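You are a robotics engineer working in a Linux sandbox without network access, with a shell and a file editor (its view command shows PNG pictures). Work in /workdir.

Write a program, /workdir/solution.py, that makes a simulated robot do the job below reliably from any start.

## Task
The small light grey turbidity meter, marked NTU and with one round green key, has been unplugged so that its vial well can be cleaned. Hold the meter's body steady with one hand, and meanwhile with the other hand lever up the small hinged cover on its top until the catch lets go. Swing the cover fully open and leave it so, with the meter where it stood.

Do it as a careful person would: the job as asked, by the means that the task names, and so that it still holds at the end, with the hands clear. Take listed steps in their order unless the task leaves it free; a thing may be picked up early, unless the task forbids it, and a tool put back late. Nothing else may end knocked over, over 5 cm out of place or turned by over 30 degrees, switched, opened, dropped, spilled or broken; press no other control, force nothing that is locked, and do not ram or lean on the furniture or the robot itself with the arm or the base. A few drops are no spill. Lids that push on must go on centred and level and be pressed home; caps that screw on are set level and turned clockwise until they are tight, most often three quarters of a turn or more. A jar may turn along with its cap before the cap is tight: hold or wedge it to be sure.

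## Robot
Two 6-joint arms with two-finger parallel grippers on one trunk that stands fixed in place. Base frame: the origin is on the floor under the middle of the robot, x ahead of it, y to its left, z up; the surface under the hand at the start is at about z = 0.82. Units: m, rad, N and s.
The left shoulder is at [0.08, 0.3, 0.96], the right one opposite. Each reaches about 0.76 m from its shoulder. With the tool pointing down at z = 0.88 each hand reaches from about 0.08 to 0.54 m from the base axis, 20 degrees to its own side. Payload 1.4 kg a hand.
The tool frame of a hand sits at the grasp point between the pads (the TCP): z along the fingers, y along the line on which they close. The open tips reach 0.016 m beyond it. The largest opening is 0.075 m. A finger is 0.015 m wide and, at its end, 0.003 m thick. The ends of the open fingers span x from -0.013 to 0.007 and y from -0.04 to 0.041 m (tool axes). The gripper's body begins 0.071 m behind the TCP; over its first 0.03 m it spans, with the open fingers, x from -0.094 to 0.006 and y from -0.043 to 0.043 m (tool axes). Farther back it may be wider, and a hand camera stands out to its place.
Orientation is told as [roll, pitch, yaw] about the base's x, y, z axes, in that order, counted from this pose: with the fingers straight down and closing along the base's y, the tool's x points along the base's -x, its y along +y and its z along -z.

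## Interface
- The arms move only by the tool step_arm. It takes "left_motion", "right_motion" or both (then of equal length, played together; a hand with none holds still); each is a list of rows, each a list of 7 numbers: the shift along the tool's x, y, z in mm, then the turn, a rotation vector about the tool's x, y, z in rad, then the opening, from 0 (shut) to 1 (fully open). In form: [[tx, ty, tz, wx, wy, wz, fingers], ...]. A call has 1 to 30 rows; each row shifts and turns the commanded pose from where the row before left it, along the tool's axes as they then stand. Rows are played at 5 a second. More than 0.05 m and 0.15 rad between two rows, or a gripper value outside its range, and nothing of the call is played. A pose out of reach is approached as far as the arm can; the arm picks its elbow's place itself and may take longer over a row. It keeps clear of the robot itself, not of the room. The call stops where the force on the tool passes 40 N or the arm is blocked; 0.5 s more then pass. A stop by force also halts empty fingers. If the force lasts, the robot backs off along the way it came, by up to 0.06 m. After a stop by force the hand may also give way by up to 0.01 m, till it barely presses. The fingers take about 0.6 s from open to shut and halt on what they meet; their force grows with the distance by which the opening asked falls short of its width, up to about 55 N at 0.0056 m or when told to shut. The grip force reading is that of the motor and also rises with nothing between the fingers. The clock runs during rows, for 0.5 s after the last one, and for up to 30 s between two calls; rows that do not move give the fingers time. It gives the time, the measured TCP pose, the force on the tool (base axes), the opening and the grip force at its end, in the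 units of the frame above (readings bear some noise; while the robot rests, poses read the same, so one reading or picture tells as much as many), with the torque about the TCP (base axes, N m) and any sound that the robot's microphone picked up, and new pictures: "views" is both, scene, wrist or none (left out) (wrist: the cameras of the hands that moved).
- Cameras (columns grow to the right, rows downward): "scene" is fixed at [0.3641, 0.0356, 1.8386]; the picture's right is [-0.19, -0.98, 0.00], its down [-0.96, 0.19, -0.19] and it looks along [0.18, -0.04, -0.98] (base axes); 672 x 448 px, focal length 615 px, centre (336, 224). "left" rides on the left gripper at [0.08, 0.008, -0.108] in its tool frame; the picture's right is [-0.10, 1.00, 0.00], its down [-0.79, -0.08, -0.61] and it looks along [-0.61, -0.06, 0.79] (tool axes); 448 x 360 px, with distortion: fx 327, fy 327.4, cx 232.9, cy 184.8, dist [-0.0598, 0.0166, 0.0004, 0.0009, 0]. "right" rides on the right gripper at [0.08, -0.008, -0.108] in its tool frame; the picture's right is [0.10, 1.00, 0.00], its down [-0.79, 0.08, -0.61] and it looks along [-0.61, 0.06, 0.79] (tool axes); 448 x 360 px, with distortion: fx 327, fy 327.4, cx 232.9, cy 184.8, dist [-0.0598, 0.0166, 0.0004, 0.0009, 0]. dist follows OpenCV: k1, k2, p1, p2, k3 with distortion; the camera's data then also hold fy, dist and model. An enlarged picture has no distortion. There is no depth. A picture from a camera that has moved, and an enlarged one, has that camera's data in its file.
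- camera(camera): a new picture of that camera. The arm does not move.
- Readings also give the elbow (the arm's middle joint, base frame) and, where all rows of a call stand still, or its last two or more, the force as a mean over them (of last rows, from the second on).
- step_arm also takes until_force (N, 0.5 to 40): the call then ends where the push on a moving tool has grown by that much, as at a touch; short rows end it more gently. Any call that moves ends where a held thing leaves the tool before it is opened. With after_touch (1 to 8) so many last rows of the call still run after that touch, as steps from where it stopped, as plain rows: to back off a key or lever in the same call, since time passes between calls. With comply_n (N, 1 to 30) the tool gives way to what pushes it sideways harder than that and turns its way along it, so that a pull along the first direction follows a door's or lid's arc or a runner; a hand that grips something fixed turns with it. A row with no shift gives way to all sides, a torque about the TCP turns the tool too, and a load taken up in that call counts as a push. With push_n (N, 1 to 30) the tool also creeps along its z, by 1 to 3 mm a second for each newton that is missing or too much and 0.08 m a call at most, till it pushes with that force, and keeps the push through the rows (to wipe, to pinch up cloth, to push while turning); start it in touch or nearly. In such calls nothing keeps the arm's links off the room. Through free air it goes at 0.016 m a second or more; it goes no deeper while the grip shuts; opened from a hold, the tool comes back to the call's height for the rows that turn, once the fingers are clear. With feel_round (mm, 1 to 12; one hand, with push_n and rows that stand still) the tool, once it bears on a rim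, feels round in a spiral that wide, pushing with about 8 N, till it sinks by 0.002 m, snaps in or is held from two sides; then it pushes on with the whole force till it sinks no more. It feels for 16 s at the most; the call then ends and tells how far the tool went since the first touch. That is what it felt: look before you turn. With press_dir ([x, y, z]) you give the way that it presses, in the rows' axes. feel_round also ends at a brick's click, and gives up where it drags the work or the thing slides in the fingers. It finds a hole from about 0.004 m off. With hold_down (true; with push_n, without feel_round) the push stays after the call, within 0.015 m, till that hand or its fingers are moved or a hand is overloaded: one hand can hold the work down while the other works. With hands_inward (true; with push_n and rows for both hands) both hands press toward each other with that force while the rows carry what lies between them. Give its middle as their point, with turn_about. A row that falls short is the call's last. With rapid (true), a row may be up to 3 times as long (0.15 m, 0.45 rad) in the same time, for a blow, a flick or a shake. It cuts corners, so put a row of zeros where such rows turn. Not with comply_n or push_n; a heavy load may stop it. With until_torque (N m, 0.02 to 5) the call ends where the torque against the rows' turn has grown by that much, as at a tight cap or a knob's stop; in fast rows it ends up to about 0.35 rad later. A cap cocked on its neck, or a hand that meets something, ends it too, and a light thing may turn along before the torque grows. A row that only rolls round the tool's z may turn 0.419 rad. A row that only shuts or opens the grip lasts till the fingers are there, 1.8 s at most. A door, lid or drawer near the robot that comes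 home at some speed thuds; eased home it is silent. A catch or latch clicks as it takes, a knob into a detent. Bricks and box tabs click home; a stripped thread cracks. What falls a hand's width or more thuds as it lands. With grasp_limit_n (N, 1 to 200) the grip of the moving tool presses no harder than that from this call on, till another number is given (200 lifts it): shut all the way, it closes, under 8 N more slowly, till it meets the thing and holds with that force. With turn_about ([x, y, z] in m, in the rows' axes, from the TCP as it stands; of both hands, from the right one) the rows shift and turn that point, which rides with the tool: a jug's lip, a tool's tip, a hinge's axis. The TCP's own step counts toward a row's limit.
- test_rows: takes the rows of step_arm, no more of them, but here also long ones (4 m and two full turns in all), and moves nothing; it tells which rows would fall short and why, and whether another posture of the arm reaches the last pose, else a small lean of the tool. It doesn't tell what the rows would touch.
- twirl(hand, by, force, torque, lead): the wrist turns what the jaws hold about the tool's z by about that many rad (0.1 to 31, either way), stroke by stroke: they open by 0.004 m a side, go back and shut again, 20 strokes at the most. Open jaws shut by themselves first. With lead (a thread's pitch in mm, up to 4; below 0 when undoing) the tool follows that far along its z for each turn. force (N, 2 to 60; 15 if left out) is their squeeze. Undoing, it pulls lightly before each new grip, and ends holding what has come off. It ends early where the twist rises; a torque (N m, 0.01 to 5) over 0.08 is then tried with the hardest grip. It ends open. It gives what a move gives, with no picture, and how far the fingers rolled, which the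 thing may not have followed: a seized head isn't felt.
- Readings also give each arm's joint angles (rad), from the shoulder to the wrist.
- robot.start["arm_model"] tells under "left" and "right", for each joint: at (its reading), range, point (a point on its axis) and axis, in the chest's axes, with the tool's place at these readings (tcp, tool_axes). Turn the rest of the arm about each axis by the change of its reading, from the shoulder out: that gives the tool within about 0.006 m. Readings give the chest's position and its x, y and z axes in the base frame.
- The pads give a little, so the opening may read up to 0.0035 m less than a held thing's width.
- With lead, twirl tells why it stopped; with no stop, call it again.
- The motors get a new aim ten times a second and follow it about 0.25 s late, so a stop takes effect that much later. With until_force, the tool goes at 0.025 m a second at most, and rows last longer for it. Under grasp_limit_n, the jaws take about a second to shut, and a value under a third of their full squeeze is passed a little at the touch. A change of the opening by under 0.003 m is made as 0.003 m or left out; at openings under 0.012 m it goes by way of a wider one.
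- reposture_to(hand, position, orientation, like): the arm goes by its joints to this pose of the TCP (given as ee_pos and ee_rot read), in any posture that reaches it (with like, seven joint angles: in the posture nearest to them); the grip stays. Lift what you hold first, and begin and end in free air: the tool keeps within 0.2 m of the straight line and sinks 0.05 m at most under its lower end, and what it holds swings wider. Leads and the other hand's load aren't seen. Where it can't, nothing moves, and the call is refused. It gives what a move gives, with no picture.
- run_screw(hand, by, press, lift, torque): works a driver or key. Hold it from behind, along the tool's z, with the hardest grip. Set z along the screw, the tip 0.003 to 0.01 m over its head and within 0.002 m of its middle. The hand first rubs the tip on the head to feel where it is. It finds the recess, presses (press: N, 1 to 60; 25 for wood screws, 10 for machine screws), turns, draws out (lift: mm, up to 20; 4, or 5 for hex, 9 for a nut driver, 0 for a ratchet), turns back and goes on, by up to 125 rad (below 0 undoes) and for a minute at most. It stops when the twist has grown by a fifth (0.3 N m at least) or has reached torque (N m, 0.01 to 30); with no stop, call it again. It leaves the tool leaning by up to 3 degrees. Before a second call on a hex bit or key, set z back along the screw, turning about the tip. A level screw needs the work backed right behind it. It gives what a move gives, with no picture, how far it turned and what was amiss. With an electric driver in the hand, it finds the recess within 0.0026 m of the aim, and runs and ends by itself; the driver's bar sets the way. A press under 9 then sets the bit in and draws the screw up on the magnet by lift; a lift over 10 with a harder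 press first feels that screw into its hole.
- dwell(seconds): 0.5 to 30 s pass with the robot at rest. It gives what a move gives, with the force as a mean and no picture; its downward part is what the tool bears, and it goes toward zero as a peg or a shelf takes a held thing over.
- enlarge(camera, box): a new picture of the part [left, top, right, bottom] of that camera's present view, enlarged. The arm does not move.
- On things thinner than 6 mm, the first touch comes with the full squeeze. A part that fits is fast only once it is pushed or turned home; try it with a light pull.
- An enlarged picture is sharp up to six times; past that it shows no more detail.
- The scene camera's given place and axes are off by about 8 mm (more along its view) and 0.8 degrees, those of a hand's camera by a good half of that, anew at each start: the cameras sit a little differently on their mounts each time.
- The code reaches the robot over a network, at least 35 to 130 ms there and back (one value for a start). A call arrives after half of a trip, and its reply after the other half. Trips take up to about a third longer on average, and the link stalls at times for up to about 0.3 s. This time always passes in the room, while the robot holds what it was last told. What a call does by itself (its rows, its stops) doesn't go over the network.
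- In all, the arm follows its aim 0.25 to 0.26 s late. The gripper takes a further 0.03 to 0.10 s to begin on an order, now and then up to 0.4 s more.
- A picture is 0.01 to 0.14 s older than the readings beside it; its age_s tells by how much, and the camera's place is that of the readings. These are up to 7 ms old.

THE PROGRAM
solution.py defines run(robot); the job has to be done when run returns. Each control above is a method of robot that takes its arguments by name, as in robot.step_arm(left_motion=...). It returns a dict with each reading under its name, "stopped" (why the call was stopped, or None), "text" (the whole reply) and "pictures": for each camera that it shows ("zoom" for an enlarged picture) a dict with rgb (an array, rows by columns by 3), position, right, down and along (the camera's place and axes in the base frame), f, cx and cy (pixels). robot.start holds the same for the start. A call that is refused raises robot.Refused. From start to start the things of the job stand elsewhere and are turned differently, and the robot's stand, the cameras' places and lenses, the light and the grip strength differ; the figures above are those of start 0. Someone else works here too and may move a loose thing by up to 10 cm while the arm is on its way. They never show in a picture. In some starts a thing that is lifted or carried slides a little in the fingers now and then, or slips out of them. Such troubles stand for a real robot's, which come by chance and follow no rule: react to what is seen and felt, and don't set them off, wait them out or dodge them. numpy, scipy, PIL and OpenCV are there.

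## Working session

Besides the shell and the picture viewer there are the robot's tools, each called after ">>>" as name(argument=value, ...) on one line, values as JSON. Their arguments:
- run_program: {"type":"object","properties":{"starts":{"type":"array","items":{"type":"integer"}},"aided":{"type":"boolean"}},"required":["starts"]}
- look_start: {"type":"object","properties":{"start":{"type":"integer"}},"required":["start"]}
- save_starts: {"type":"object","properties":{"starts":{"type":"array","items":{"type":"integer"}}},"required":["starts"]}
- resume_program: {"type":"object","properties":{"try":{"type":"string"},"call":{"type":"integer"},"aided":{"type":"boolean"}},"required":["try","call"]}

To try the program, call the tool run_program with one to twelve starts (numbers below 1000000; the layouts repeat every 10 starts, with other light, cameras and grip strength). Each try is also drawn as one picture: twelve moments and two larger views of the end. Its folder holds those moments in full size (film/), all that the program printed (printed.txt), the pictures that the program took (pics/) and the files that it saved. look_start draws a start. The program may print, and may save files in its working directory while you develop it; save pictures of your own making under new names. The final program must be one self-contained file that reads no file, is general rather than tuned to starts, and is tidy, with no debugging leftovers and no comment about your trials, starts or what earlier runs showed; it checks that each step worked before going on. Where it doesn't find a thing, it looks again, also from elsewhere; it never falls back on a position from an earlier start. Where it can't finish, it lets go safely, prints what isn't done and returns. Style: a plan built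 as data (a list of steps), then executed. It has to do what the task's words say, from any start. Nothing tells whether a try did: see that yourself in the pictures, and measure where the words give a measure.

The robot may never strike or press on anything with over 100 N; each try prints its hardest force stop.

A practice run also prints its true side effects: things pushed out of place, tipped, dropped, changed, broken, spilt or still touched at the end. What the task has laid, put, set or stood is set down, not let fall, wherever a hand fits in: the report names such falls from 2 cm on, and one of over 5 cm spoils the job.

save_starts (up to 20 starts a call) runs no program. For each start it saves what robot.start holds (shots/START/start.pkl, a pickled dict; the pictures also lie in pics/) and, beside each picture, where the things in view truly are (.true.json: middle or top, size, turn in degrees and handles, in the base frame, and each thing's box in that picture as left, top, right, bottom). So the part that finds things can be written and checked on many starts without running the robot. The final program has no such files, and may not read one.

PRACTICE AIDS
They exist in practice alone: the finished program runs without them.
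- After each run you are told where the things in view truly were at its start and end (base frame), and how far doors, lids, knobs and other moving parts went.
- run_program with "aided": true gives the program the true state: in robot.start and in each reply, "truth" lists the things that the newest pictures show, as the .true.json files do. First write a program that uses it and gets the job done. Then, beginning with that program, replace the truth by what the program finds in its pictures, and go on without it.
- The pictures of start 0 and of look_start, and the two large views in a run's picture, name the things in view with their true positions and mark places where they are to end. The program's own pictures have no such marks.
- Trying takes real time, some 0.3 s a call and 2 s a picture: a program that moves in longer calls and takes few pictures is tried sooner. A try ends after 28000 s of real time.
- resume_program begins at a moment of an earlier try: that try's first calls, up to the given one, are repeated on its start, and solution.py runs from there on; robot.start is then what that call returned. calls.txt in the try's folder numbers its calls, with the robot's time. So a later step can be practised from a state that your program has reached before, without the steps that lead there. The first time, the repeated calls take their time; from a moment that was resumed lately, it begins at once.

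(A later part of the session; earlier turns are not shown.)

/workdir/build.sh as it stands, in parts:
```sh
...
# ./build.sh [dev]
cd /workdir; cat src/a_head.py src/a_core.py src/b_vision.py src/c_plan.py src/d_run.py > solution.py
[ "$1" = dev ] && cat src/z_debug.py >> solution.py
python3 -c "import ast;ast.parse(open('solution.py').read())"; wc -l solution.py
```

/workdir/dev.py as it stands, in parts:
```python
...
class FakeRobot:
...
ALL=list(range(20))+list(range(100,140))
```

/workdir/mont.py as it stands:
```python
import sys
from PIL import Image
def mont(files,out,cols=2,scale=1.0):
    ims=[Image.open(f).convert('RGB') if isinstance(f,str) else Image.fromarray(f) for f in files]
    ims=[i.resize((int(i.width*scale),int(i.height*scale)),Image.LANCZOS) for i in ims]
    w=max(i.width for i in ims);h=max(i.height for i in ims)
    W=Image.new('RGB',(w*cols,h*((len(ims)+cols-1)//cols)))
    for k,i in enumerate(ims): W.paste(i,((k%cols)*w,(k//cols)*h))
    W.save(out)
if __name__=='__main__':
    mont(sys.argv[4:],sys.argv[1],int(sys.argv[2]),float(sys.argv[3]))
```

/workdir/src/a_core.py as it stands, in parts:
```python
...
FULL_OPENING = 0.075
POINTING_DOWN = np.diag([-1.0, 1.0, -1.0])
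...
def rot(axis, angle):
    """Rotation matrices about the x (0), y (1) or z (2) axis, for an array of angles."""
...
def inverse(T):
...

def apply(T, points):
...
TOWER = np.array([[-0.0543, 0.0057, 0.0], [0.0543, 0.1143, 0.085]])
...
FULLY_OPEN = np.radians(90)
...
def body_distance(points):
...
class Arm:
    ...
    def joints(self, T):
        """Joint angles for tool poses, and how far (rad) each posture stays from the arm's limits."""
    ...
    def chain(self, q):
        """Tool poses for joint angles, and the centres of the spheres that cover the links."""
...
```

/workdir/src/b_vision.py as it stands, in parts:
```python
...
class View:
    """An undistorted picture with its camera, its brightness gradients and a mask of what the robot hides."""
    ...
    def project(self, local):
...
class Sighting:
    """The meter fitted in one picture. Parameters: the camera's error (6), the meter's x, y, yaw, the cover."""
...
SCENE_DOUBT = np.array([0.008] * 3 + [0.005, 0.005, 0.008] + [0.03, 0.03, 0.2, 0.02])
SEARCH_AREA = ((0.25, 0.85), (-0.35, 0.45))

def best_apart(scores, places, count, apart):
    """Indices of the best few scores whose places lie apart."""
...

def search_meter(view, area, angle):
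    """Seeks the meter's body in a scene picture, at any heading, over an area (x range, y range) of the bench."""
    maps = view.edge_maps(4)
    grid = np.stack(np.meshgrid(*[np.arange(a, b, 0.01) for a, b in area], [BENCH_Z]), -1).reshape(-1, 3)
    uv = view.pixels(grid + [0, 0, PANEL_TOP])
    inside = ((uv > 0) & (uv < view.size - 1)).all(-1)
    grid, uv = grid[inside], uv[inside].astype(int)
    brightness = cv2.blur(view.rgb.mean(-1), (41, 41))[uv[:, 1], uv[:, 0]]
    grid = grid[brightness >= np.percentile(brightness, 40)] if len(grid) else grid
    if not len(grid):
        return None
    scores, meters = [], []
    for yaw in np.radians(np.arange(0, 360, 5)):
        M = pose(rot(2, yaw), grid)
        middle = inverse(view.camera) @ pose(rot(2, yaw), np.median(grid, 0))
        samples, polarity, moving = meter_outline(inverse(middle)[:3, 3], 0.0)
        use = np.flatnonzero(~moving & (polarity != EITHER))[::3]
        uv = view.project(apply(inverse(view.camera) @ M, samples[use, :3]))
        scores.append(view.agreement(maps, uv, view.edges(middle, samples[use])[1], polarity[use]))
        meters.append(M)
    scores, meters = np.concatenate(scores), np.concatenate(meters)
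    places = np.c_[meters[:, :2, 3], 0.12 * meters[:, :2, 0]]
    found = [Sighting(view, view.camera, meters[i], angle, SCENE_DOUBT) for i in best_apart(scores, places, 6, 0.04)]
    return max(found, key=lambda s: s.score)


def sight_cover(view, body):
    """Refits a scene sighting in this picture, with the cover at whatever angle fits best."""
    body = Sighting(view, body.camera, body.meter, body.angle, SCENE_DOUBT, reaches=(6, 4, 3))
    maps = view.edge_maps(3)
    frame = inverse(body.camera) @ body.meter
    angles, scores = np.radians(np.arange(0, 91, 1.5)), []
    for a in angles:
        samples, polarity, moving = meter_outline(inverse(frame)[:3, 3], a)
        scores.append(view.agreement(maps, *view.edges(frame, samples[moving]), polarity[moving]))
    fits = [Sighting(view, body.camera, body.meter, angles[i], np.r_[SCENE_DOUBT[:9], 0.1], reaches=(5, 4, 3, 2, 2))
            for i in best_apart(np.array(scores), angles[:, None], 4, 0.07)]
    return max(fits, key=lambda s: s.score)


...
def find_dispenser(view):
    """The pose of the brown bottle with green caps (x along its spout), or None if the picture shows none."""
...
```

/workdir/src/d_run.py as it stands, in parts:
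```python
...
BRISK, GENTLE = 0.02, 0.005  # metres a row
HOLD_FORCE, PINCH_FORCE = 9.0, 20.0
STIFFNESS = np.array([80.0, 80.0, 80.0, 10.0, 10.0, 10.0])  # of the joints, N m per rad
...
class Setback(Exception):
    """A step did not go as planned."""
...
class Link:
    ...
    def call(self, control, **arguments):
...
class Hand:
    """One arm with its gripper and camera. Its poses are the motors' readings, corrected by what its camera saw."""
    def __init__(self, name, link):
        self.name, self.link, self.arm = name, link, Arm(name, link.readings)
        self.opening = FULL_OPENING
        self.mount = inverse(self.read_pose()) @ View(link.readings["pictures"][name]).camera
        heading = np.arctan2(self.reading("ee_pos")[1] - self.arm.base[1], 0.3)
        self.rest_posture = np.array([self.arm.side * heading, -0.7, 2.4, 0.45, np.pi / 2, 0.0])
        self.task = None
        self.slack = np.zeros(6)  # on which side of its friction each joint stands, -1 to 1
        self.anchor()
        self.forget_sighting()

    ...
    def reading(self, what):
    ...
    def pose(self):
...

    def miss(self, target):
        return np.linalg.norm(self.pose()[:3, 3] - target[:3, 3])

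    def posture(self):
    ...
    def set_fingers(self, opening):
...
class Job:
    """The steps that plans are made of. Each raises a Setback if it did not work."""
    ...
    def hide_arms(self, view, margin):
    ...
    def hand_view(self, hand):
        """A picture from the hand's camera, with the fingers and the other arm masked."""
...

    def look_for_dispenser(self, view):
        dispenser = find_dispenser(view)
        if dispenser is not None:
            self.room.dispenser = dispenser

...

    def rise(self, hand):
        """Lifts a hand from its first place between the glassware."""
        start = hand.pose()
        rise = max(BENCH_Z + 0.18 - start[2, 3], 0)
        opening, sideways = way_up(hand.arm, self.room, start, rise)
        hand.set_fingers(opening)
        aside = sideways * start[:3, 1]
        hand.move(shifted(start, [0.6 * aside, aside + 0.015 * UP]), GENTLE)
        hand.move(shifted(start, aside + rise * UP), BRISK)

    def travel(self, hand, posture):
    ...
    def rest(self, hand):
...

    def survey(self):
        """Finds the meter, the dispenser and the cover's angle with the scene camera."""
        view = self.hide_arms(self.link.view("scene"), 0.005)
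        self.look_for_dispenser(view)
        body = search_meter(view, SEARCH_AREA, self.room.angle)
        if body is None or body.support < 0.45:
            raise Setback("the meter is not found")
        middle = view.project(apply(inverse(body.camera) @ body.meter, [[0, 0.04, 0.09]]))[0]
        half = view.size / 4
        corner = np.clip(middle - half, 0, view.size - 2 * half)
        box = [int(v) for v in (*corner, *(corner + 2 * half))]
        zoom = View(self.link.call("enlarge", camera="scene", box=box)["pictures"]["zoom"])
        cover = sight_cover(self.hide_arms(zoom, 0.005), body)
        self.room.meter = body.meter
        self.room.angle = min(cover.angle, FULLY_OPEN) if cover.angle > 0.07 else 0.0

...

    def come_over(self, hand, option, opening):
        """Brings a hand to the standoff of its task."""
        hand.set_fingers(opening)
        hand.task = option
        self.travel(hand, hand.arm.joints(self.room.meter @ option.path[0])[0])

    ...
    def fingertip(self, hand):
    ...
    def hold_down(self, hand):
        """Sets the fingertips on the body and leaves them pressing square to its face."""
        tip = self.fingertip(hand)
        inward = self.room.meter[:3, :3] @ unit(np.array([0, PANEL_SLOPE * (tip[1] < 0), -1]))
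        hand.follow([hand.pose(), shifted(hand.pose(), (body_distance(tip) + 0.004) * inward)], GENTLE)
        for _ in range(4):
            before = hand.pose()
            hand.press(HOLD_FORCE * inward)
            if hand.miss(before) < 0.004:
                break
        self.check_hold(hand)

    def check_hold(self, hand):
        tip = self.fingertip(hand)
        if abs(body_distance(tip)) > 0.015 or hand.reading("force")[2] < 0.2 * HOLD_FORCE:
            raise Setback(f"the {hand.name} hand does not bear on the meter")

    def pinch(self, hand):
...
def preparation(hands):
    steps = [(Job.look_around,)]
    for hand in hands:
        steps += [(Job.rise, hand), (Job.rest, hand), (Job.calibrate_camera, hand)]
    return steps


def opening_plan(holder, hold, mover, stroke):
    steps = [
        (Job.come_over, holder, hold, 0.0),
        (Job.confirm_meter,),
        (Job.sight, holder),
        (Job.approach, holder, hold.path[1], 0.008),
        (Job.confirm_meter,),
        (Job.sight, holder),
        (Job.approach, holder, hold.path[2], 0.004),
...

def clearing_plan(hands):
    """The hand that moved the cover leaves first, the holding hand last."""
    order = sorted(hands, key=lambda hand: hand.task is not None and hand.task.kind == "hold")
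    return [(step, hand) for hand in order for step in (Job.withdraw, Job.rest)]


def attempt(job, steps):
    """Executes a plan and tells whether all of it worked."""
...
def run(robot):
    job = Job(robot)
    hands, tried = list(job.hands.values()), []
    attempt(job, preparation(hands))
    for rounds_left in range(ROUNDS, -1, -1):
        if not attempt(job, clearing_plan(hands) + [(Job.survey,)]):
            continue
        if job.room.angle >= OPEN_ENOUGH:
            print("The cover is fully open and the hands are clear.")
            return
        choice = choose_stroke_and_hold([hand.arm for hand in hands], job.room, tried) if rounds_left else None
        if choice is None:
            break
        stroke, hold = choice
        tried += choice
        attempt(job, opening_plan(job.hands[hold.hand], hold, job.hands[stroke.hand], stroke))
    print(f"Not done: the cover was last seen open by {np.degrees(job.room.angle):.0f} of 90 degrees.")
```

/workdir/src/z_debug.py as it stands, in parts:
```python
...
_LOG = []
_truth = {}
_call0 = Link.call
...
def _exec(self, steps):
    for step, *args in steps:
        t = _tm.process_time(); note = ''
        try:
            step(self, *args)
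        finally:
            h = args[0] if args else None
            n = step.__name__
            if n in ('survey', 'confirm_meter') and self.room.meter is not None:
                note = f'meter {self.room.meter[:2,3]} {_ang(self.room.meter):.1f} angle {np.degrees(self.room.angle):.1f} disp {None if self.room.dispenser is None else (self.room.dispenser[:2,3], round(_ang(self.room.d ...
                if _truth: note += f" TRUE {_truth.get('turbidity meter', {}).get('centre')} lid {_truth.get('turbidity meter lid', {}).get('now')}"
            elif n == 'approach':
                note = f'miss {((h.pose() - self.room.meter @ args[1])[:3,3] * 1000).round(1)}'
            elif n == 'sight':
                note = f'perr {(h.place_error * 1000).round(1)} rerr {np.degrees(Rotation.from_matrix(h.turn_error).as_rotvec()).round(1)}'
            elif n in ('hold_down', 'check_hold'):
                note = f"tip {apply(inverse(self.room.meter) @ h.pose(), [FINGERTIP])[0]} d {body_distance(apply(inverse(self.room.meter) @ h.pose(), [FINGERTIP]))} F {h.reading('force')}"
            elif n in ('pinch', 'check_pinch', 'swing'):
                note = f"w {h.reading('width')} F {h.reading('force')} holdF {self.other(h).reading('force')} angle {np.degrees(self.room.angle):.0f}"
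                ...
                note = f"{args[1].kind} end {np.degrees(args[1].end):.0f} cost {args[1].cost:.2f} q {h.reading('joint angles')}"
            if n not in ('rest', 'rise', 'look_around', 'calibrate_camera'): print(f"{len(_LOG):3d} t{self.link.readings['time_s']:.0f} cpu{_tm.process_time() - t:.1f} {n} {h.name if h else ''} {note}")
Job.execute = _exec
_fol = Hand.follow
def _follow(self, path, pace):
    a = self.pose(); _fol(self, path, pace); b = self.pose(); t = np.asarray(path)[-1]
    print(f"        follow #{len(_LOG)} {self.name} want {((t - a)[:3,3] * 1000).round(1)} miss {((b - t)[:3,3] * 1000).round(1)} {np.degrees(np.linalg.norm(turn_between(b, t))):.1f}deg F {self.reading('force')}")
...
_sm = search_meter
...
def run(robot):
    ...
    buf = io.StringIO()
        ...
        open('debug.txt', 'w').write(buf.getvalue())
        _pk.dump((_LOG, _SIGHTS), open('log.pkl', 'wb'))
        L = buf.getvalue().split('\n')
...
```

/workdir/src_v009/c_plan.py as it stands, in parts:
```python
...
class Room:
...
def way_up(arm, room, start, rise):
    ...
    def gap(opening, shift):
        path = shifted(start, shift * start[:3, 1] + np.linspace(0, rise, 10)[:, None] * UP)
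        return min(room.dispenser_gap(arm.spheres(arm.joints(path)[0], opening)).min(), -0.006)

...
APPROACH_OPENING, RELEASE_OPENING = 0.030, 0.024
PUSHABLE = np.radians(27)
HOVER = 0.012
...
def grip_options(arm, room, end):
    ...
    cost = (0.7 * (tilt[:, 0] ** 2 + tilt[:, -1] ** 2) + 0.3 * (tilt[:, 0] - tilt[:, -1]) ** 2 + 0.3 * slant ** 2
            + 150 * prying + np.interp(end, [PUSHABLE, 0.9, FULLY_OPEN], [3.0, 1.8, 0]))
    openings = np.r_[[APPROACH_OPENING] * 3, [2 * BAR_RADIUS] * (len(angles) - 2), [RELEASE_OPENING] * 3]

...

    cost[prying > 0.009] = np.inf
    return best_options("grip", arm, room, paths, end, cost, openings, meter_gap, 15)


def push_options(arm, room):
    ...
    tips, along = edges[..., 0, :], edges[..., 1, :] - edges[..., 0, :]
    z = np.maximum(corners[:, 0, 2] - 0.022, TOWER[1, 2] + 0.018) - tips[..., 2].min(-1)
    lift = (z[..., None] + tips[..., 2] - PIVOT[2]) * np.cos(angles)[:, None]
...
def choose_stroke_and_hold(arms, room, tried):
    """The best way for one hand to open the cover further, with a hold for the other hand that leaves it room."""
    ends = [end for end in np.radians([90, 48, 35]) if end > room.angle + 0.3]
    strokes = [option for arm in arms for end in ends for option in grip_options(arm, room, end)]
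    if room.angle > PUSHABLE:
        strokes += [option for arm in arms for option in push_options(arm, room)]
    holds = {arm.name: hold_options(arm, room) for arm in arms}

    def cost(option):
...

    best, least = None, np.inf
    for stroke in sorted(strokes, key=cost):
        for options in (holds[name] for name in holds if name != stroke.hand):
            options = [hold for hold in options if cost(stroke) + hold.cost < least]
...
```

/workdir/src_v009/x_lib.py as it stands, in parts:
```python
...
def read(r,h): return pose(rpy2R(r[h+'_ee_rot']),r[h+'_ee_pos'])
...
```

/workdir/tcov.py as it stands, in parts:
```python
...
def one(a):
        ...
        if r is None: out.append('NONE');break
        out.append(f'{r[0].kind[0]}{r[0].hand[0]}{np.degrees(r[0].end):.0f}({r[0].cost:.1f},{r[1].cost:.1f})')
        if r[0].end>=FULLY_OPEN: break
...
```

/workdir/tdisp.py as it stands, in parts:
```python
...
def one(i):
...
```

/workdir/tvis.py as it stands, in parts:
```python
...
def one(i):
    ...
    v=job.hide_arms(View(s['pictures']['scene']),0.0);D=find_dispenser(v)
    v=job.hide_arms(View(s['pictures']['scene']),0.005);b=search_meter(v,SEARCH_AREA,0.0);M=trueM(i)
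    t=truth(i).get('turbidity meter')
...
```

```bash
cd /workdir && cat > tdisp3.py <<'EOF'
from tdisp import *
import dev
cc=cv2.connectedComponentsWithStats;A=[]
class CV:
    def __getattr__(s,k): return getattr(cv2,k)
    def connectedComponentsWithStats(s,m):
        r=cc(m);A.append(int(r[2][1:,4].max()) if r[0]>1 else 0);return r
dev.cv2=CV()
def two(i):
    A.clear();r=one(i);return i,list(A),r
with Pool(2) as P: R=P.map(two,ALL,1)
print('scene',sorted((a[0],i) for i,a,r in R)[:10])
print('left',sorted((a[1],i) for i,a,r in R)[-4:])
for i,a,r in sorted(R,key=lambda x:x[1][2])[:28]: print(a[2],i,r.split('R')[1],end=' | ')
EOF
python tdisp3.py
```

```text
scene [(0, 2), (0, 113), (352, 116), (809, 138), (934, 19), (1028, 110), (1365, 120), (1427, 109), (1559, 119), (1755, 111)]
left [(0, 136), (0, 137), (0, 138), (0, 139)]
0 2  None | 0 12  None | 0 102  None | 0 112  None | 0 122  None | 0 132  None | 1780 105  (-31, 41, 0) | 2067 9  (-17, 11, 0) | 2109 115  (-57, 73, 0) | 2140 119  (-13, 7, 0) | 2173 19  (-10, 10, 0) | 2193 139  (-21, 4, 0) | 2313 109  (-11, 9, 0) | 2333 138  (2, 21, 0) | 2508 125  (-11, 21, 0) | 2612 128  (10, 15, 0) | 2616 118  (-1, 18, 0) | 2624 108  (8, 19, 0) | 2759 135  (8, 7, 0) | 2772 18  (13, 15, 0) | 2868 129  (-11, 1, 0) | 3209 100  (-31, 23, 0) | 3232 106  (4, 23, 0) | 3315 5  (16, -7, 0) | 3330 121  (-38, 39, 0) | 3333 120  (-14, 18, 0) | 3343 16  (9, 22, 0) | 3360 6  (10, 18, 0) | 
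```

```bash
cd /workdir && python - <<'EOF'
p='src/c_plan.py';s=open(p).read()
s=s.replace("opening)).min(), -0.006)","opening)).min(), 0.004)")
s=s.replace("PUSHABLE = np.radians(27)","PUSHABLE = np.radians(19)  # from here on the catch has let go and fingertips fit under the cover\nSTROKE_ENDS = np.radians([27, 35, 48, 90])")
s=s.replace("np.interp(end, [PUSHABLE, 0.9, FULLY_OPEN], [3.0, 1.8, 0]))","np.interp(end, STROKE_ENDS, [5.0, 2.7, 1.9, 0]))")
s=s.replace("z = np.maximum(corners[:, 0, 2] - 0.022, TOWER[1, 2] + 0.018) - tips[..., 2].min(-1)",
 "below = np.minimum(0.022, 0.55 * (corners[:, 0, 2] - TOWER[1, 2]))\n    z = corners[:, 0, 2] - below - tips[..., 2].min(-1)")
s=s.replace('''    """The best way for one hand to open the cover further, with a hold for the other hand that leaves it room."""
    ends = [end for end in np.radians([90, 48, 35]) if end > room.angle + 0.3]
''','''    """The best way for one hand to open the cover further, with a hold for the other hand that leaves it room.

    Once the catch has let go, the hold is None if the arms have no room for both.
    """
    ends = [end for end in STROKE_ENDS[:-1] if end > room.angle + 0.2] + [FULLY_OPEN]
''')
s=s.replace('''    best, least = None, np.inf
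    for stroke in sorted(strokes, key=cost):
''','''    strokes.sort(key=cost)
    best, least = ((strokes[0], None), cost(strokes[0]) + 8) if strokes and room.angle > PUSHABLE else (None, np.inf)
    for stroke in strokes:
''')
s=s.replace("openings, meter_gap, 15)","openings, meter_gap, 30)")
open(p,'w').write(s)

p='src/b_vision.py';s=open(p).read()
s=s.replace('''SEARCH_AREA =''','''HAND_DOUBT = np.array([0.05] * 3 + [0.005, 0.005, 0.008] + [0.03, 0.03, 0.2, 0.02])
SEARCH_AREA =''')
s=s.replace('''def search_meter(view, area, angle):
    """Seeks the meter's body in a scene picture, at any heading, over an area (x range, y range) of the bench."""''','''def search_meter(view, area, angle, doubt):
    """Seeks the meter's body at any heading over an area (x range, y range) of the bench. None if it isn't there."""''')
s=s.replace('''    found = [Sighting(view, view.camera, meters[i], angle, SCENE_DOUBT) for i in best_apart(scores, places, 6, 0.04)]
    return max(found, key=lambda s: s.score)''','''    found = [Sighting(view, view.camera, meters[i], angle, doubt) for i in best_apart(scores, places, 6, 0.04)]
    best = max(found, key=lambda s: s.score)
    return best if best.support > 0.5 and len(best.matched) > 100 else None''')
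s=s.replace('"""Refits a scene sighting in this picture,','"""Refits a sighting in this picture,')
open(p,'w').write(s)

p='src/d_run.py';s=open(p).read()
s=s.replace("HOLD_FORCE, PINCH_FORCE = 9.0, 20.0","HOLD_FORCE, PINCH_FORCE = 10.0, 20.0")
s=s.replace('''        self.task = None
        self.slack''','''        lookout = pose(rot(2, 0.35 * self.arm.side) @ rot(1, -0.15) @ POINTING_DOWN, [0.29, -0.16 * self.arm.side, 1.03])
        self.lookout_posture = self.arm.joints(lookout)[0]
        self.task = None
        self.slack''')
a=s.index("    def look_for_dispenser(self, view)");b=s.index("    def rise(self")
s=s[:a]+'''    def scene_view(self):
        return self.hide_arms(self.link.view("scene"), 0.003)

    def look_for_dispenser(self):
        """Looks with the scene camera and, as long as it has not been seen, with the hands' cameras."""
        dispenser = find_dispenser(self.scene_view())
        if dispenser is not None:
            self.room.dispenser = dispenser
        for hand in self.hands.values():
            if self.room.dispenser is None:
                self.room.dispenser = find_dispenser(self.hand_view(hand))

'''+s[b:]
a=s.index("    def survey(self)");b=s.index("    def come_over(self")
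s=s[:a]+'''    def seen_from_above(self):
        """The meter and its cover as the scene camera sees them, or None."""
        view = self.scene_view()
        body = search_meter(view, SEARCH_AREA, self.room.angle, SCENE_DOUBT)
        if body is None:
            return None
        middle = view.project(apply(inverse(body.camera) @ body.meter, [[0, 0.04, 0.09]]))[0]
        half = view.size / 4
        corner = np.clip(middle - half, 0, view.size - 2 * half)
        box = [int(v) for v in (*corner, *(corner + 2 * half))]
        zoom = View(self.link.call("enlarge", camera="scene", box=box)["pictures"]["zoom"])
        return body.meter, sight_cover(self.hide_arms(zoom, 0.003), body).angle

    def seen_from_lookout(self, hand):
        """The meter and its cover as a hand's camera sees them from the bench's edge, or None."""
        hand.set_fingers(FULL_OPENING)
        self.travel(hand, hand.lookout_posture)
        view = self.hand_view(hand)
        self.rest(hand)
        body = search_meter(view, SEARCH_AREA, self.room.angle, HAND_DOUBT)
        return None if body is None else (body.meter, sight_cover(view, body).angle)

    def survey(self):
        """Finds the meter and the cover's angle; where one look fails, it looks again and from elsewhere."""
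        left, right = self.hands.values()
        seen = (self.seen_from_above() or self.seen_from_above()
                or self.seen_from_lookout(left) or self.seen_from_lookout(right))
        if seen is None:
            raise Setback("the meter is not found")
        self.room.meter, angle = seen
        self.room.angle = min(angle, FULLY_OPEN) if angle > 0.07 else 0.0

    def confirm_meter(self):
        """Notices if the meter has been moved since the survey."""
        view, meter = self.scene_view(), self.room.meter
        there = Sighting(view, view.camera, meter, self.room.angle, SCENE_DOUBT)
        found = search_meter(view, meter[:2, 3:] + [-0.13, 0.13], self.room.angle, SCENE_DOUBT)
        if found is None or found.score < there.score:
            found = there
        moved = np.abs(found.meter - meter)[:2] / [0.08, 0.08, 1, 0.015]
        if found.support > 0.55 and len(found.matched) > 100 and moved.max() > 1:
            self.room.meter = found.meter
            raise Setback("the meter has been moved")

'''+s[b:]
s=s.replace("steps = [(Job.look_around,)]","steps = [(Job.look_for_dispenser,)]")
a=s.index("def opening_plan");b=s.index("def clearing_plan")
s=s[:a]+'''def holding_plan(hand, hold):
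    return [
        (Job.come_over, hand, hold, 0.0),
        (Job.confirm_meter,),
        (Job.sight, hand),
        (Job.approach, hand, hold.path[1], 0.008),
        (Job.confirm_meter,),
        (Job.sight, hand),
        (Job.approach, hand, hold.path[2], 0.004),
        (Job.hold_down, hand),
    ]


def stroke_plan(hand, stroke):
    steps = [
        (Job.come_over, hand, stroke, APPROACH_OPENING if stroke.kind == "grip" else 0.0),
        (Job.sight, hand),
        (Job.approach, hand, stroke.path[1], 0.003),
        (Job.sight, hand),
        (Job.approach, hand, stroke.path[1], 0.003),
    ]
    if stroke.kind == "push":
        return steps + [
            (Job.check_holds,),
            (Job.swing, hand, stroke),
        ]
    return steps + [
        (Job.approach, hand, stroke.path[2], 0.002),
        (Job.sight, hand),
        (Job.approach, hand, stroke.path[2], 0.002),
        (Job.check_holds,),
        (Job.pinch, hand),
        (Job.swing, hand, stroke),
        (Job.check_pinch, hand),
    ]


'''+s[b:]
s=s.replace('''        self.check_hold(hand)

    def check_hold(self, hand):
        tip = self.fingertip(hand)
        if abs(body_distance(tip)) > 0.015 or hand.reading("force")[2] < 0.2 * HOLD_FORCE:
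            raise Setback(f"the {hand.name} hand does not bear on the meter")
''','''        self.check_holds()

    def check_holds(self):
        for hand in filter(Hand.is_holder, self.hands.values()):
            if abs(body_distance(self.fingertip(hand))) > 0.015 or hand.reading("force")[2] < 0.3 * HOLD_FORCE:
                raise Setback(f"the {hand.name} hand does not bear on the meter")
''')
s=s.replace('''    def miss(self, target):''','''    def is_holder(self):
        return self.task is not None and self.task.kind == "hold"

    def miss(self, target):''')
s=s.replace('''    order = sorted(hands, key=lambda hand: hand.task is not None and hand.task.kind == "hold")
    return [(step, hand) for hand in order for step in (Job.withdraw, Job.rest)]''','''    return [(step, hand) for hand in sorted(hands, key=Hand.is_holder) for step in (Job.withdraw, Job.rest)]''')
s=s.replace("clearing_plan(hands) + [(Job.survey,)]","clearing_plan(hands) + [(Job.look_for_dispenser,), (Job.survey,)]")
s=s.replace('''        tried += choice
        attempt(job, opening_plan(job.hands[hold.hand], hold, job.hands[stroke.hand], stroke))
''','''        tried += filter(None, choice)
        steps = holding_plan(job.hands[hold.hand], hold) if hold else []
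        attempt(job, steps + stroke_plan(job.hands[stroke.hand], stroke))
''')
open(p,'w').write(s)

p='src/z_debug.py';s=open(p).read()
s=s.replace("elif n in ('hold_down', 'check_hold'):","elif n in ('hold_down',):")
s=s.replace("def search_meter(view, area, angle):\n    s = _sm(view, area, angle)","def search_meter(view, area, angle, doubt):\n    s = _sm(view, area, angle, doubt)")
s=s.replace("'look_around', ","")
s=s.replace("a = self.pose(); _fol(self, path, pace); b = self.pose(); t = np.asarray(path)[-1]",
"a = self.pose(); s0 = self.slack.copy(); q0 = self.posture(); lead0 = self.arm.joints(self.aim)[0] - q0; _fol(self, path, pace); b = self.pose(); t = np.asarray(path)[-1]\n    _MOVES.append((len(_LOG), self.name, _STEP[0], s0, self.slack.copy(), q0, self.arm.joints(pose(self.turn_error.T @ t[:3, :3], t[:3, 3] - self.place_error))[0], self.posture(), lead0))")
s=s.replace("_truth = {}","_truth = {}; _MOVES = []; _STEP = ['']")
s=s.replace("t = _tm.process_time(); note = ''","t = _tm.process_time(); note = ''; _STEP[0] = step.__name__")
s=s.replace("_pk.dump((_LOG, _SIGHTS), open('log.pkl', 'wb'))","_pk.dump((_LOG, _SIGHTS), open('log.pkl', 'wb')); _pk.dump(_MOVES, open('moves.pkl', 'wb'))")
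open(p,'w').write(s)
EOF
sed -i 's/search_meter(v,SEARCH_AREA,0.0)/search_meter(v,SEARCH_AREA,0.0,SCENE_DOUBT)/' tvis.py
sed -i "s/{r\[1\].cost:.1f}/{r[1].cost if r[1] else -1:.1f}/" tcov.py
./build.sh dev; python - <<'EOF'
from dev import *
job=Job(FakeRobot(0))
for h in job.hands.values(): print(h.lookout_posture, h.arm.chain(h.lookout_posture)[0][:3,[2,3]].T, h.arm.joints(h.arm.chain(h.lookout_posture)[0])[1])
EOF
python tcov.py 1 k 211 226 273 275 315
```

```text
1438 solution.py
[0.534 0.036 1.574 1.385 1.598 0.182] [[ 0.14  -0.051 -0.989]
 [ 0.29   0.16   1.03 ]] 0.15126990690011044
[0.535 0.035 1.574 1.385 1.598 0.183] [[ 0.14   0.051 -0.989]
 [ 0.29  -0.16   1.03 ]] 0.15121052001242186
211 1 [0.676 0.088] -116 ['gl27(9.4,0.8)', 'NONE']
226 8 [0.647 0.149] 39 ['gl35(3.6,1.0)', 'gl48(2.1,1.0)', 'gl90(3.9,1.0)']
273 1 [0.695 0.032] -67 ['NONE']
275 2 [ 0.685 -0.004] -73 ['NONE']
315 6 [ 0.654 -0.084] -105 ['gr35(8.3,2.1)', 'pr90(2.9,-1.0)']
3 of 5 fail; single 0 mean t 4.715887641906738
```

>>> run_program(starts=[22,24,26,27,21,25])

```text
start 22: the program ran to its end; ended at 196 s after 112 calls; force stops 0; side effects: none; picture: runs/014_start22/film.png
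truly, at the start (base frame, m): turbidity meter middle [0.475, -0.004, 0.862], turned -94.0 degrees; turbidity meter lid middle [0.532, -0.008, 0.933], turned to -0.0 degrees (shut 0.0, open 90.0); cuvette middle [0.48, 0.273, 0.849], turned -84.0 degrees; cuvette middle [0.48, 0.247, 0.849], turned -113.0 degrees; cuvette middle [0.48, 0.22, 0.849], turned -113.0 degrees; cuvette rack middle [0.48, 0.22, 0.831], turned -90.0 degrees; cuvette middle [0.48, 0.194, 0.849], turned -89.0 degrees; extraction flask middle [0.46, -0.36, 0.873], turned -90.0 degrees; turbidity meter power key middle [0.386, 0.043, 0.874], slid to -0.0 (shut 0.0, open 0.002); turbidity meter read key middle [0.379, -0.036, 0.874], slid to -0.0 (shut 0.0, open 0.002); photometry cupboard left drawer middle [0.591, 0.4, 0.67], slid to 0.0 (shut 0.0, open 0.39); centrifuge cupboard left drawer middle [0.591, -0.4, 0.67], slid to 0.0 (shut 0.0, open 0.39); bottle-top dispenser middle [0.686, -0.26, 0.97], turned -90.0 degrees; photometry cupboard right drawer middle [0.591, 0.0, 0.67], slid to 0.0 (shut 0.0, open 0.39)
truly, at the end (base frame, m): turbidity meter middle [0.475, -0.004, 0.862], turned -94.0 degrees; turbidity meter lid middle [0.596, -0.013, 0.949], turned to 90.0 degrees (shut 0.0, open 90.0); extraction flask middle [0.46, -0.36, 0.873], turned -90.0 degrees; cuvette middle [0.48, 0.273, 0.849], turned -84.0 degrees; cuvette middle [0.48, 0.247, 0.849], turned -113.0 degrees; cuvette middle [0.48, 0.22, 0.849], turned -113.0 degrees; cuvette middle [0.48, 0.194, 0.849], turned -89.0 degrees; cuvette rack middle [0.48, 0.22, 0.831], turned -90.0 degrees; turbidity meter read key middle [0.38, -0.036, 0.874], slid to -0.0 (shut 0.0, open 0.002); turbidity meter power key middle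 [0.386, 0.043, 0.874], slid to -0.0 (shut 0.0, open 0.002); bottle-top dispenser volume dial middle [0.72, -0.298, 1.063], turned to 90.0 degrees (shut 0.0, open 180.0); bottle-top dispenser middle [0.686, -0.26, 0.97], turned -90.0 degrees
truly, parts that move: turbidity meter lid turns from 0 (shut) to 90 (open) degrees: -0 at the start, -0 to 90 on the way, 90 at the end; turbidity meter power key slides from 0 (shut) to 2 (open) mm: -0 at the start, -0 to -0 on the way, -0 at the end; turbidity meter read key slides from 0 (shut) to 2 (open) mm: -0 at the start, -0 to -0 on the way, -0 at the end; photometry cupboard left drawer slides from 0 (shut) to 390 (open) mm: 0 at the start, 0 to 0 on the way, 0 at the end; centrifuge cupboard left drawer slides from 0 (shut) to 390 (open) mm: 0 at the start, 0 to 0 on the way, 0 at the end; photometry cupboard right drawer slides from 0 (shut) to 390 (open) mm: 0 at the start, 0 to 0 on the way, 0 at the end; spectrophotometer wavelength dial turns from 0 (shut) to 270 (open) degrees: 0 at the start, 0 to 0 on the way, 0 at the end; spectrophotometer read key slides from 0 (shut) to 2 (open) mm: -0 at the start, -0 to -0 on the way, -0 at the end
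The cover is fully open and the hands are clear.

start 24: the program ran to its end; ended at 139 s after 70 calls; force stops 0; side effects: none; picture: runs/014_start24/film.png
truly, at the start (base frame, m): turbidity meter middle [0.535, 0.152, 0.862], turned 147.0 degrees; turbidity meter lid middle [0.504, 0.104, 0.933], turned to -0.0 degrees (shut 0.0, open 90.0); cuvette middle [0.33, 0.294, 0.849], turned -89.0 degrees; cuvette middle [0.33, 0.32, 0.849], turned -113.0 degrees; cuvette middle [0.33, 0.347, 0.849], turned -113.0 degrees; cuvette rack middle [0.33, 0.32, 0.831], turned -90.0 degrees; extraction flask middle [0.31, -0.26, 0.873], turned -90.0 degrees; turbidity meter read key middle [0.552, 0.252, 0.874], slid to -0.0 (shut 0.0, open 0.002); bottle-top dispenser middle [0.536, -0.16, 0.97], turned -90.0 degrees; turbidity meter power key middle [0.619, 0.208, 0.874], slid to -0.0 (shut 0.0, open 0.002); bottle-top dispenser volume dial middle [0.57, -0.198, 1.063], turned to 90.0 degrees (shut 0.0, open 180.0); spectrophotometer wavelength dial middle [0.518, 0.525, 0.953], turned to 0.0 degrees (shut 0.0, open 270.0); spectrophotometer power key middle [0.597, 0.5, 0.97], slid to -0.0 (shut 0.0, open 0.002); turbidity meter cord middle [0.562, 0.039, 0.835]; turbidity meter plug middle [0.645, -0.007, 0.842], turned -15.0 degrees; spectrophotometer read key middle [0.522, 0.61, 0.944], slid to -0.0 (shut 0.0, open 0.002)
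truly, at the end (base frame, m): turbidity meter middle [0.534, 0.15, 0.862], turned 147.0 degrees; turbidity meter lid middle [0.467, 0.049, 0.949], turned to 90.0 degrees (shut 0.0, open 90.0); cuvette middle [0.33, 0.32, 0.849], turned -113.0 degrees; cuvette middle [0.33, 0.294, 0.849], turned -89.0 degrees; cuvette middle [0.33, 0.347, 0.849], turned -113.0 degrees; extraction flask middle [0.31, -0.26, 0.873], turned -90.0 degrees; cuvette rack middle [0.33, 0.32, 0.831], turned -90.0 degrees; bottle-top dispenser volume dial middle [0.57, -0.198, 1.063], turned to 90.0 degrees (shut 0.0, open 180.0); turbidity meter read key middle [0.552, 0.25, 0.874], slid to -0.0 (shut 0.0, open 0.002); bottle-top dispenser middle [0.536, -0.16, 0.97], turned -90.0 degrees; spectrophotometer wavelength dial middle [0.518, 0.525, 0.953], turned to 0.0 degrees (shut 0.0, open 270.0); bottle-top dispenser plunger middle [0.57, -0.16, 1.165], slid to -0.0 (shut 0.0, open 0.035); spectrophotometer power key middle [0.597, 0.5, 0.97], slid to -0.0 (shut 0.0, open 0.002); turbidity meter power key middle [0.619, 0.206, 0.874], slid to -0.0 (shut 0.0, open 0.002); spectrophotometer read key middle [0.522, 0.61, 0.944], slid to -0.0 (shut 0.0, open 0.002); turbidity meter cord middle [0.562, 0.038, 0.835]
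truly, parts that move: turbidity meter lid turns from 0 (shut) to 90 (open) degrees: -0 at the start, -0 to 90 on the way, 90 at the end; turbidity meter read key slides from 0 (shut) to 2 (open) mm: -0 at the start, -0 to -0 on the way, -0 at the end; turbidity meter power key slides from 0 (shut) to 2 (open) mm: -0 at the start, -0 to -0 on the way, -0 at the end; bottle-top dispenser volume dial turns from 0 (shut) to 180 (open) degrees: 90 at the start, 90 to 90 on the way, 90 at the end; spectrophotometer wavelength dial turns from 0 (shut) to 270 (open) degrees: 0 at the start, 0 to 0 on the way, 0 at the end; spectrophotometer power key slides from 0 (shut) to 2 (open) mm: -0 at the start, -0 to -0 on the way, -0 at the end; spectrophotometer read key slides from 0 (shut) to 2 (open) mm: -0 at the start, -0 to -0 on the way, -0 at the end; bottle-top dispenser plunger slides from 0 (shut) to 35 (open) mm: -0 at the start, -0 to -0 on the way, -0 at the end
The cover is fully open and the hands are clear.

start 26: the program ran to its end; ended at 213 s after 111 calls; force stops 0; side effects: none; picture: runs/014_start26/film.png
truly, at the start (base frame, m): turbidity meter middle [0.532, 0.083, 0.862], turned -96.0 degrees; turbidity meter lid middle [0.589, 0.076, 0.933], turned to -0.0 degrees (shut 0.0, open 90.0); cuvette middle [0.33, 0.273, 0.849], turned -84.0 degrees; cuvette middle [0.33, 0.247, 0.849], turned -113.0 degrees; extraction flask middle [0.31, -0.36, 0.873], turned -90.0 degrees; cuvette middle [0.33, 0.22, 0.849], turned -113.0 degrees; cuvette rack middle [0.33, 0.22, 0.831], turned -90.0 degrees; cuvette middle [0.33, 0.194, 0.849], turned -89.0 degrees; turbidity meter power key middle [0.444, 0.133, 0.874], slid to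 -0.0 (shut 0.0, open 0.002); bottle-top dispenser middle [0.536, -0.26, 0.97], turned -90.0 degrees; spectrophotometer wavelength dial middle [0.518, 0.425, 0.953], turned to 0.0 degrees (shut 0.0, open 270.0); spectrophotometer power key middle [0.597, 0.4, 0.97], slid to -0.0 (shut 0.0, open 0.002); bottle-top dispenser volume dial middle [0.57, -0.298, 1.063], turned to 90.0 degrees (shut 0.0, open 180.0); turbidity meter read key middle [0.435, 0.053, 0.874], slid to -0.0 (shut 0.0, open 0.002); bottle-top dispenser plunger middle [0.57, -0.26, 1.165], slid to -0.0 (shut 0.0, open 0.035); bench centrifuge middle [0.606, -0.6, 0.93], turned -90.0 degrees
truly, at the end (base frame, m): turbidity meter middle [0.532, 0.082, 0.862], turned -96.0 degrees; turbidity meter lid middle [0.652, 0.069, 0.949], turned to 90.0 degrees (shut 0.0, open 90.0); extraction flask middle [0.31, -0.36, 0.873], turned -90.0 degrees; cuvette middle [0.33, 0.273, 0.849], turned -84.0 degrees; cuvette middle [0.33, 0.247, 0.849], turned -113.0 degrees; cuvette middle [0.33, 0.22, 0.849], turned -113.0 degrees; cuvette middle [0.33, 0.194, 0.849], turned -89.0 degrees; cuvette rack middle [0.33, 0.22, 0.831], turned -90.0 degrees; spectrophotometer wavelength dial middle [0.518, 0.425, 0.953], turned to 0.0 degrees (shut 0.0, open 270.0); bottle-top dispenser volume dial middle [0.57, -0.298, 1.063], turned to 90.0 degrees (shut 0.0, open 180.0); turbidity meter power key middle [0.444, 0.133, 0.874], slid to -0.0 (shut 0.0, open 0.002); bottle-top dispenser middle [0.536, -0.26, 0.97], turned -90.0 degrees; bottle-top dispenser plunger middle [0.57, -0.26, 1.165], slid to -0.0 (shut 0.0, open 0.035); spectrophotometer power key middle [0.597, 0.4, 0.97], slid to -0.0 (shut 0.0, open 0.002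); turbidity meter read key middle [0.435, 0.053, 0.874], slid to -0.0 (shut 0.0, open 0.002); bench centrifuge middle [0.606, -0.6, 0.93], turned -90.0 degrees
truly, parts that move: turbidity meter lid turns from 0 (shut) to 90 (open) degrees: -0 at the start, -0 to 90 on the way, 90 at the end; turbidity meter power key slides from 0 (shut) to 2 (open) mm: -0 at the start, -0 to -0 on the way, -0 at the end; spectrophotometer wavelength dial turns from 0 (shut) to 270 (open) degrees: 0 at the start, 0 to 0 on the way, 0 at the end; spectrophotometer power key slides from 0 (shut) to 2 (open) mm: -0 at the start, -0 to -0 on the way, -0 at the end; bottle-top dispenser volume dial turns from 0 (shut) to 180 (open) degrees: 90 at the start, 90 to 90 on the way, 90 at the end; turbidity meter read key slides from 0 (shut) to 2 (open) mm: -0 at the start, -0 to -0 on the way, -0 at the end; bottle-top dispenser plunger slides from 0 (shut) to 35 (open) mm: -0 at the start, -0 to -0 on the way, -0 at the end; spectrophotometer read key slides from 0 (shut) to 2 (open) mm: -0 at the start, -0 to -0 on the way, -0 at the end
The cover is fully open and the hands are clear.

start 27: the program ran to its end; ended at 132 s after 68 calls; force stops 0; side effects: none; picture: runs/014_start27/film.png
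truly, at the start (base frame, m): turbidity meter middle [0.572, 0.044, 0.862], turned 74.0 degrees; turbidity meter lid middle [0.517, 0.06, 0.933], turned to -0.0 degrees (shut 0.0, open 90.0); cuvette middle [0.33, 0.273, 0.849], turned -84.0 degrees; cuvette middle [0.33, 0.247, 0.849], turned -113.0 degrees; extraction flask middle [0.31, -0.36, 0.873], turned -90.0 degrees; cuvette middle [0.33, 0.22, 0.849], turned -113.0 degrees; cuvette rack middle [0.33, 0.22, 0.831], turned -90.0 degrees; cuvette middle [0.33, 0.194, 0.849], turned -89.0 degrees; turbidity meter plug middle [0.397, 0.156, 0.841], turned 32.0 degrees; bottle-top dispenser middle [0.536, -0.26, 0.97], turned -90.0 degrees; spectrophotometer wavelength dial middle [0.518, 0.425, 0.953], turned to 0.0 degrees (shut 0.0, open 270.0); turbidity meter cord middle [0.48, 0.125, 0.837]; spectrophotometer power key middle [0.597, 0.4, 0.97], slid to -0.0 (shut 0.0, open 0.002); centrifuge cupboard left drawer middle [0.441, -0.4, 0.67], slid to 0.0 (shut 0.0, open 0.39); photometry cupboard left drawer middle [0.441, 0.4, 0.67], slid to 0.0 (shut 0.0, open 0.39); bottle-top dispenser volume dial middle [0.57, -0.298, 1.063], turned to 90.0 degrees (shut 0.0, open 180.0)
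truly, at the end (base frame, m): turbidity meter middle [0.572, 0.044, 0.862], turned 74.0 degrees; turbidity meter lid middle [0.455, 0.077, 0.949], turned to 90.0 degrees (shut 0.0, open 90.0); cuvette middle [0.33, 0.273, 0.849], turned -84.0 degrees; extraction flask middle [0.31, -0.36, 0.873], turned -90.0 degrees; cuvette middle [0.33, 0.247, 0.849], turned -113.0 degrees; cuvette middle [0.33, 0.22, 0.849], turned -113.0 degrees; cuvette middle [0.33, 0.194, 0.849], turned -89.0 degrees; cuvette rack middle [0.33, 0.22, 0.831], turned -90.0 degrees; spectrophotometer wavelength dial middle [0.518, 0.425, 0.953], turned to 0.0 degrees (shut 0.0, open 270.0); bottle-top dispenser volume dial middle [0.57, -0.298, 1.063], turned to 90.0 degrees (shut 0.0, open 180.0); turbidity meter plug middle [0.397, 0.156, 0.841], turned 32.0 degrees; bottle-top dispenser middle [0.536, -0.26, 0.97], turned -90.0 degrees; bottle-top dispenser plunger middle [0.57, -0.26, 1.165], slid to -0.0 (shut 0.0, open 0.035); spectrophotometer power key middle [0.597, 0.4, 0.97], slid to -0.0 (shut 0.0, open 0.002); turbidity meter cord middle [0.48, 0.125, 0.837]; photometry cupboard left drawer middle [0.441, 0.4, 0.67], slid to 0.0 (shut 0.0, open 0.39)
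truly, parts that move: turbidity meter lid turns from 0 (shut) to 90 (open) degrees: -0 at the start, -0 to 90 on the way, 90 at the end; spectrophotometer wavelength dial turns from 0 (shut) to 270 (open) degrees: 0 at the start, 0 to 0 on the way, 0 at the end; spectrophotometer power key slides from 0 (shut) to 2 (open) mm: -0 at the start, -0 to -0 on the way, -0 at the end; centrifuge cupboard left drawer slides from 0 (shut) to 390 (open) mm: 0 at the start, 0 to 0 on the way, 0 at the end; photometry cupboard left drawer slides from 0 (shut) to 390 (open) mm: 0 at the start, 0 to 0 on the way, 0 at the end; bottle-top dispenser volume dial turns from 0 (shut) to 180 (open) degrees: 90 at the start, 90 to 90 on the way, 90 at the end; bottle-top dispenser plunger slides from 0 (shut) to 35 (open) mm: -0 at the start, -0 to -0 on the way, -0 at the end; spectrophotometer read key slides from 0 (shut) to 2 (open) mm: -0 at the start, -0 to -0 on the way, -0 at the end
The cover is fully open and the hands are clear.

start 21: the program ran to its end; ended at 208 s after 105 calls; force stops 0; side effects: none; picture: runs/014_start21/film.png
truly, at the start (base frame, m): turbidity meter middle [0.536, -0.005, 0.862], turned -87.0 degrees; turbidity meter lid middle [0.593, -0.003, 0.933], turned to -0.0 degrees (shut 0.0, open 90.0); cuvette middle [0.33, 0.273, 0.849], turned -84.0 degrees; cuvette middle [0.33, 0.247, 0.849], turned -113.0 degrees; extraction flask middle [0.31, -0.36, 0.873], turned -90.0 degrees; cuvette middle [0.33, 0.22, 0.849], turned -113.0 degrees; cuvette rack middle [0.33, 0.22, 0.831], turned -90.0 degrees; cuvette middle [0.33, 0.194, 0.849], turned -89.0 degrees; bottle-top dispenser middle [0.536, -0.26, 0.97], turned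 -90.0 degrees; spectrophotometer wavelength dial middle [0.518, 0.425, 0.953], turned to 0.0 degrees (shut 0.0, open 270.0); spectrophotometer power key middle [0.597, 0.4, 0.97], slid to -0.0 (shut 0.0, open 0.002); bottle-top dispenser volume dial middle [0.57, -0.298, 1.063], turned to 90.0 degrees (shut 0.0, open 180.0); turbidity meter read key middle [0.445, -0.05, 0.874], slid to -0.0 (shut 0.0, open 0.002); turbidity meter power key middle [0.441, 0.03, 0.874], slid to -0.0 (shut 0.0, open 0.002); bottle-top dispenser plunger middle [0.57, -0.26, 1.165], slid to -0.0 (shut 0.0, open 0.035); bench centrifuge middle [0.606, -0.6, 0.93], turned -90.0 degrees
truly, at the end (base frame, m): turbidity meter middle [0.536, -0.005, 0.862], turned -87.0 degrees; turbidity meter lid middle [0.657, 0.0, 0.949], turned to 90.0 degrees (shut 0.0, open 90.0); cuvette middle [0.33, 0.273, 0.849], turned -84.0 degrees; extraction flask middle [0.31, -0.36, 0.873], turned -90.0 degrees; cuvette middle [0.33, 0.247, 0.849], turned -113.0 degrees; cuvette middle [0.33, 0.22, 0.849], turned -113.0 degrees; cuvette middle [0.33, 0.194, 0.849], turned -89.0 degrees; cuvette rack middle [0.33, 0.22, 0.831], turned -90.0 degrees; spectrophotometer wavelength dial middle [0.518, 0.425, 0.953], turned to 0.0 degrees (shut 0.0, open 270.0); bottle-top dispenser volume dial middle [0.57, -0.298, 1.063], turned to 90.0 degrees (shut 0.0, open 180.0); bottle-top dispenser middle [0.536, -0.26, 0.97], turned -90.0 degrees; bottle-top dispenser plunger middle [0.57, -0.26, 1.165], slid to -0.0 (shut 0.0, open 0.035); spectrophotometer power key middle [0.597, 0.4, 0.97], slid to -0.0 (shut 0.0, open 0.002); turbidity meter read key middle [0.445, -0.05, 0.874], slid to -0.0 (shut 0.0, open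 0.002); turbidity meter power key middle [0.442, 0.03, 0.874], slid to -0.0 (shut 0.0, open 0.002); bench centrifuge middle [0.606, -0.6, 0.93], turned -90.0 degrees
truly, parts that move: turbidity meter lid turns from 0 (shut) to 90 (open) degrees: -0 at the start, -0 to 90 on the way, 90 at the end; spectrophotometer wavelength dial turns from 0 (shut) to 270 (open) degrees: 0 at the start, 0 to 0 on the way, 0 at the end; spectrophotometer power key slides from 0 (shut) to 2 (open) mm: -0 at the start, -0 to -0 on the way, -0 at the end; bottle-top dispenser volume dial turns from 0 (shut) to 180 (open) degrees: 90 at the start, 90 to 90 on the way, 90 at the end; turbidity meter read key slides from 0 (shut) to 2 (open) mm: -0 at the start, -0 to -0 on the way, -0 at the end; turbidity meter power key slides from 0 (shut) to 2 (open) mm: -0 at the start, -0 to -0 on the way, -0 at the end; bottle-top dispenser plunger slides from 0 (shut) to 35 (open) mm: -0 at the start, -0 to -0 on the way, -0 at the end; spectrophotometer read key slides from 0 (shut) to 2 (open) mm: -0 at the start, -0 to -0 on the way, -0 at the end
The cover is fully open and the hands are clear.

start 25: the program ran to its end; ended at 206 s after 112 calls; force stops 0; side effects: none; picture: runs/014_start25/film.png
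truly, at the start (base frame, m): turbidity meter middle [0.503, 0.069, 0.862], turned -170.0 degrees; turbidity meter lid middle [0.513, 0.013, 0.933], turned to -0.0 degrees (shut 0.0, open 90.0); cuvette middle [0.38, 0.294, 0.849], turned -89.0 degrees; cuvette middle [0.38, 0.32, 0.849], turned -113.0 degrees; extraction flask middle [0.36, -0.26, 0.873], turned -90.0 degrees; cuvette rack middle [0.38, 0.32, 0.831], turned -90.0 degrees; cuvette middle [0.38, 0.347, 0.849], turned -113.0 degrees; cuvette middle [0.38, 0.373, 0.849], turned -84.0 degrees; turbidity meter read key middle [0.447, 0.153, 0.874], slid to -0.0 (shut 0.0, open 0.002); turbidity meter power key middle [0.526, 0.167, 0.874], slid to -0.0 (shut 0.0, open 0.002); bottle-top dispenser middle [0.586, -0.16, 0.97], turned -90.0 degrees; spectrophotometer wavelength dial middle [0.568, 0.525, 0.953], turned to 0.0 degrees (shut 0.0, open 270.0); turbidity meter cord middle [0.591, -0.013, 0.836]; turbidity meter plug middle [0.684, -0.013, 0.841], turned -5.0 degrees; bench centrifuge middle [0.656, -0.5, 0.93], turned -90.0 degrees
truly, at the end (base frame, m): turbidity meter middle [0.503, 0.069, 0.862], turned -170.0 degrees; turbidity meter lid middle [0.525, -0.05, 0.949], turned to 90.0 degrees (shut 0.0, open 90.0); extraction flask middle [0.36, -0.26, 0.873], turned -90.0 degrees; cuvette middle [0.38, 0.32, 0.849], turned -113.0 degrees; cuvette middle [0.38, 0.294, 0.849], turned -89.0 degrees; cuvette middle [0.38, 0.347, 0.849], turned -113.0 degrees; cuvette middle [0.38, 0.373, 0.849], turned -84.0 degrees; cuvette rack middle [0.38, 0.32, 0.831], turned -90.0 degrees; turbidity meter read key middle [0.447, 0.153, 0.874], slid to -0.0 (shut 0.0, open 0.002); turbidity meter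 power key middle [0.526, 0.167, 0.874], slid to -0.0 (shut 0.0, open 0.002); bottle-top dispenser volume dial middle [0.62, -0.198, 1.063], turned to 90.0 degrees (shut 0.0, open 180.0); bottle-top dispenser middle [0.586, -0.16, 0.97], turned -90.0 degrees; spectrophotometer wavelength dial middle [0.568, 0.525, 0.953], turned to 0.0 degrees (shut 0.0, open 270.0); turbidity meter cord middle [0.591, -0.013, 0.836]; turbidity meter plug middle [0.684, -0.014, 0.841], turned -6.0 degrees; bench centrifuge middle [0.656, -0.5, 0.93], turned -90.0 degrees
truly, parts that move: turbidity meter lid turns from 0 (shut) to 90 (open) degrees: -0 at the start, -0 to 90 on the way, 90 at the end; turbidity meter read key slides from 0 (shut) to 2 (open) mm: -0 at the start, -0 to -0 on the way, -0 at the end; turbidity meter power key slides from 0 (shut) to 2 (open) mm: -0 at the start, -0 to -0 on the way, -0 at the end; spectrophotometer wavelength dial turns from 0 (shut) to 270 (open) degrees: 0 at the start, 0 to 0 on the way, 0 at the end; spectrophotometer power key slides from 0 (shut) to 2 (open) mm: -0 at the start, -0 to -0 on the way, -0 at the end; bottle-top dispenser volume dial turns from 0 (shut) to 180 (open) degrees: 90 at the start, 90 to 90 on the way, 90 at the end; bottle-top dispenser plunger slides from 0 (shut) to 35 (open) mm: -0 at the start, -0 to -0 on the way, -0 at the end; spectrophotometer read key slides from 0 (shut) to 2 (open) mm: -0 at the start, -0 to -0 on the way, -0 at the end
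The cover is fully open and the hands are clear.
```

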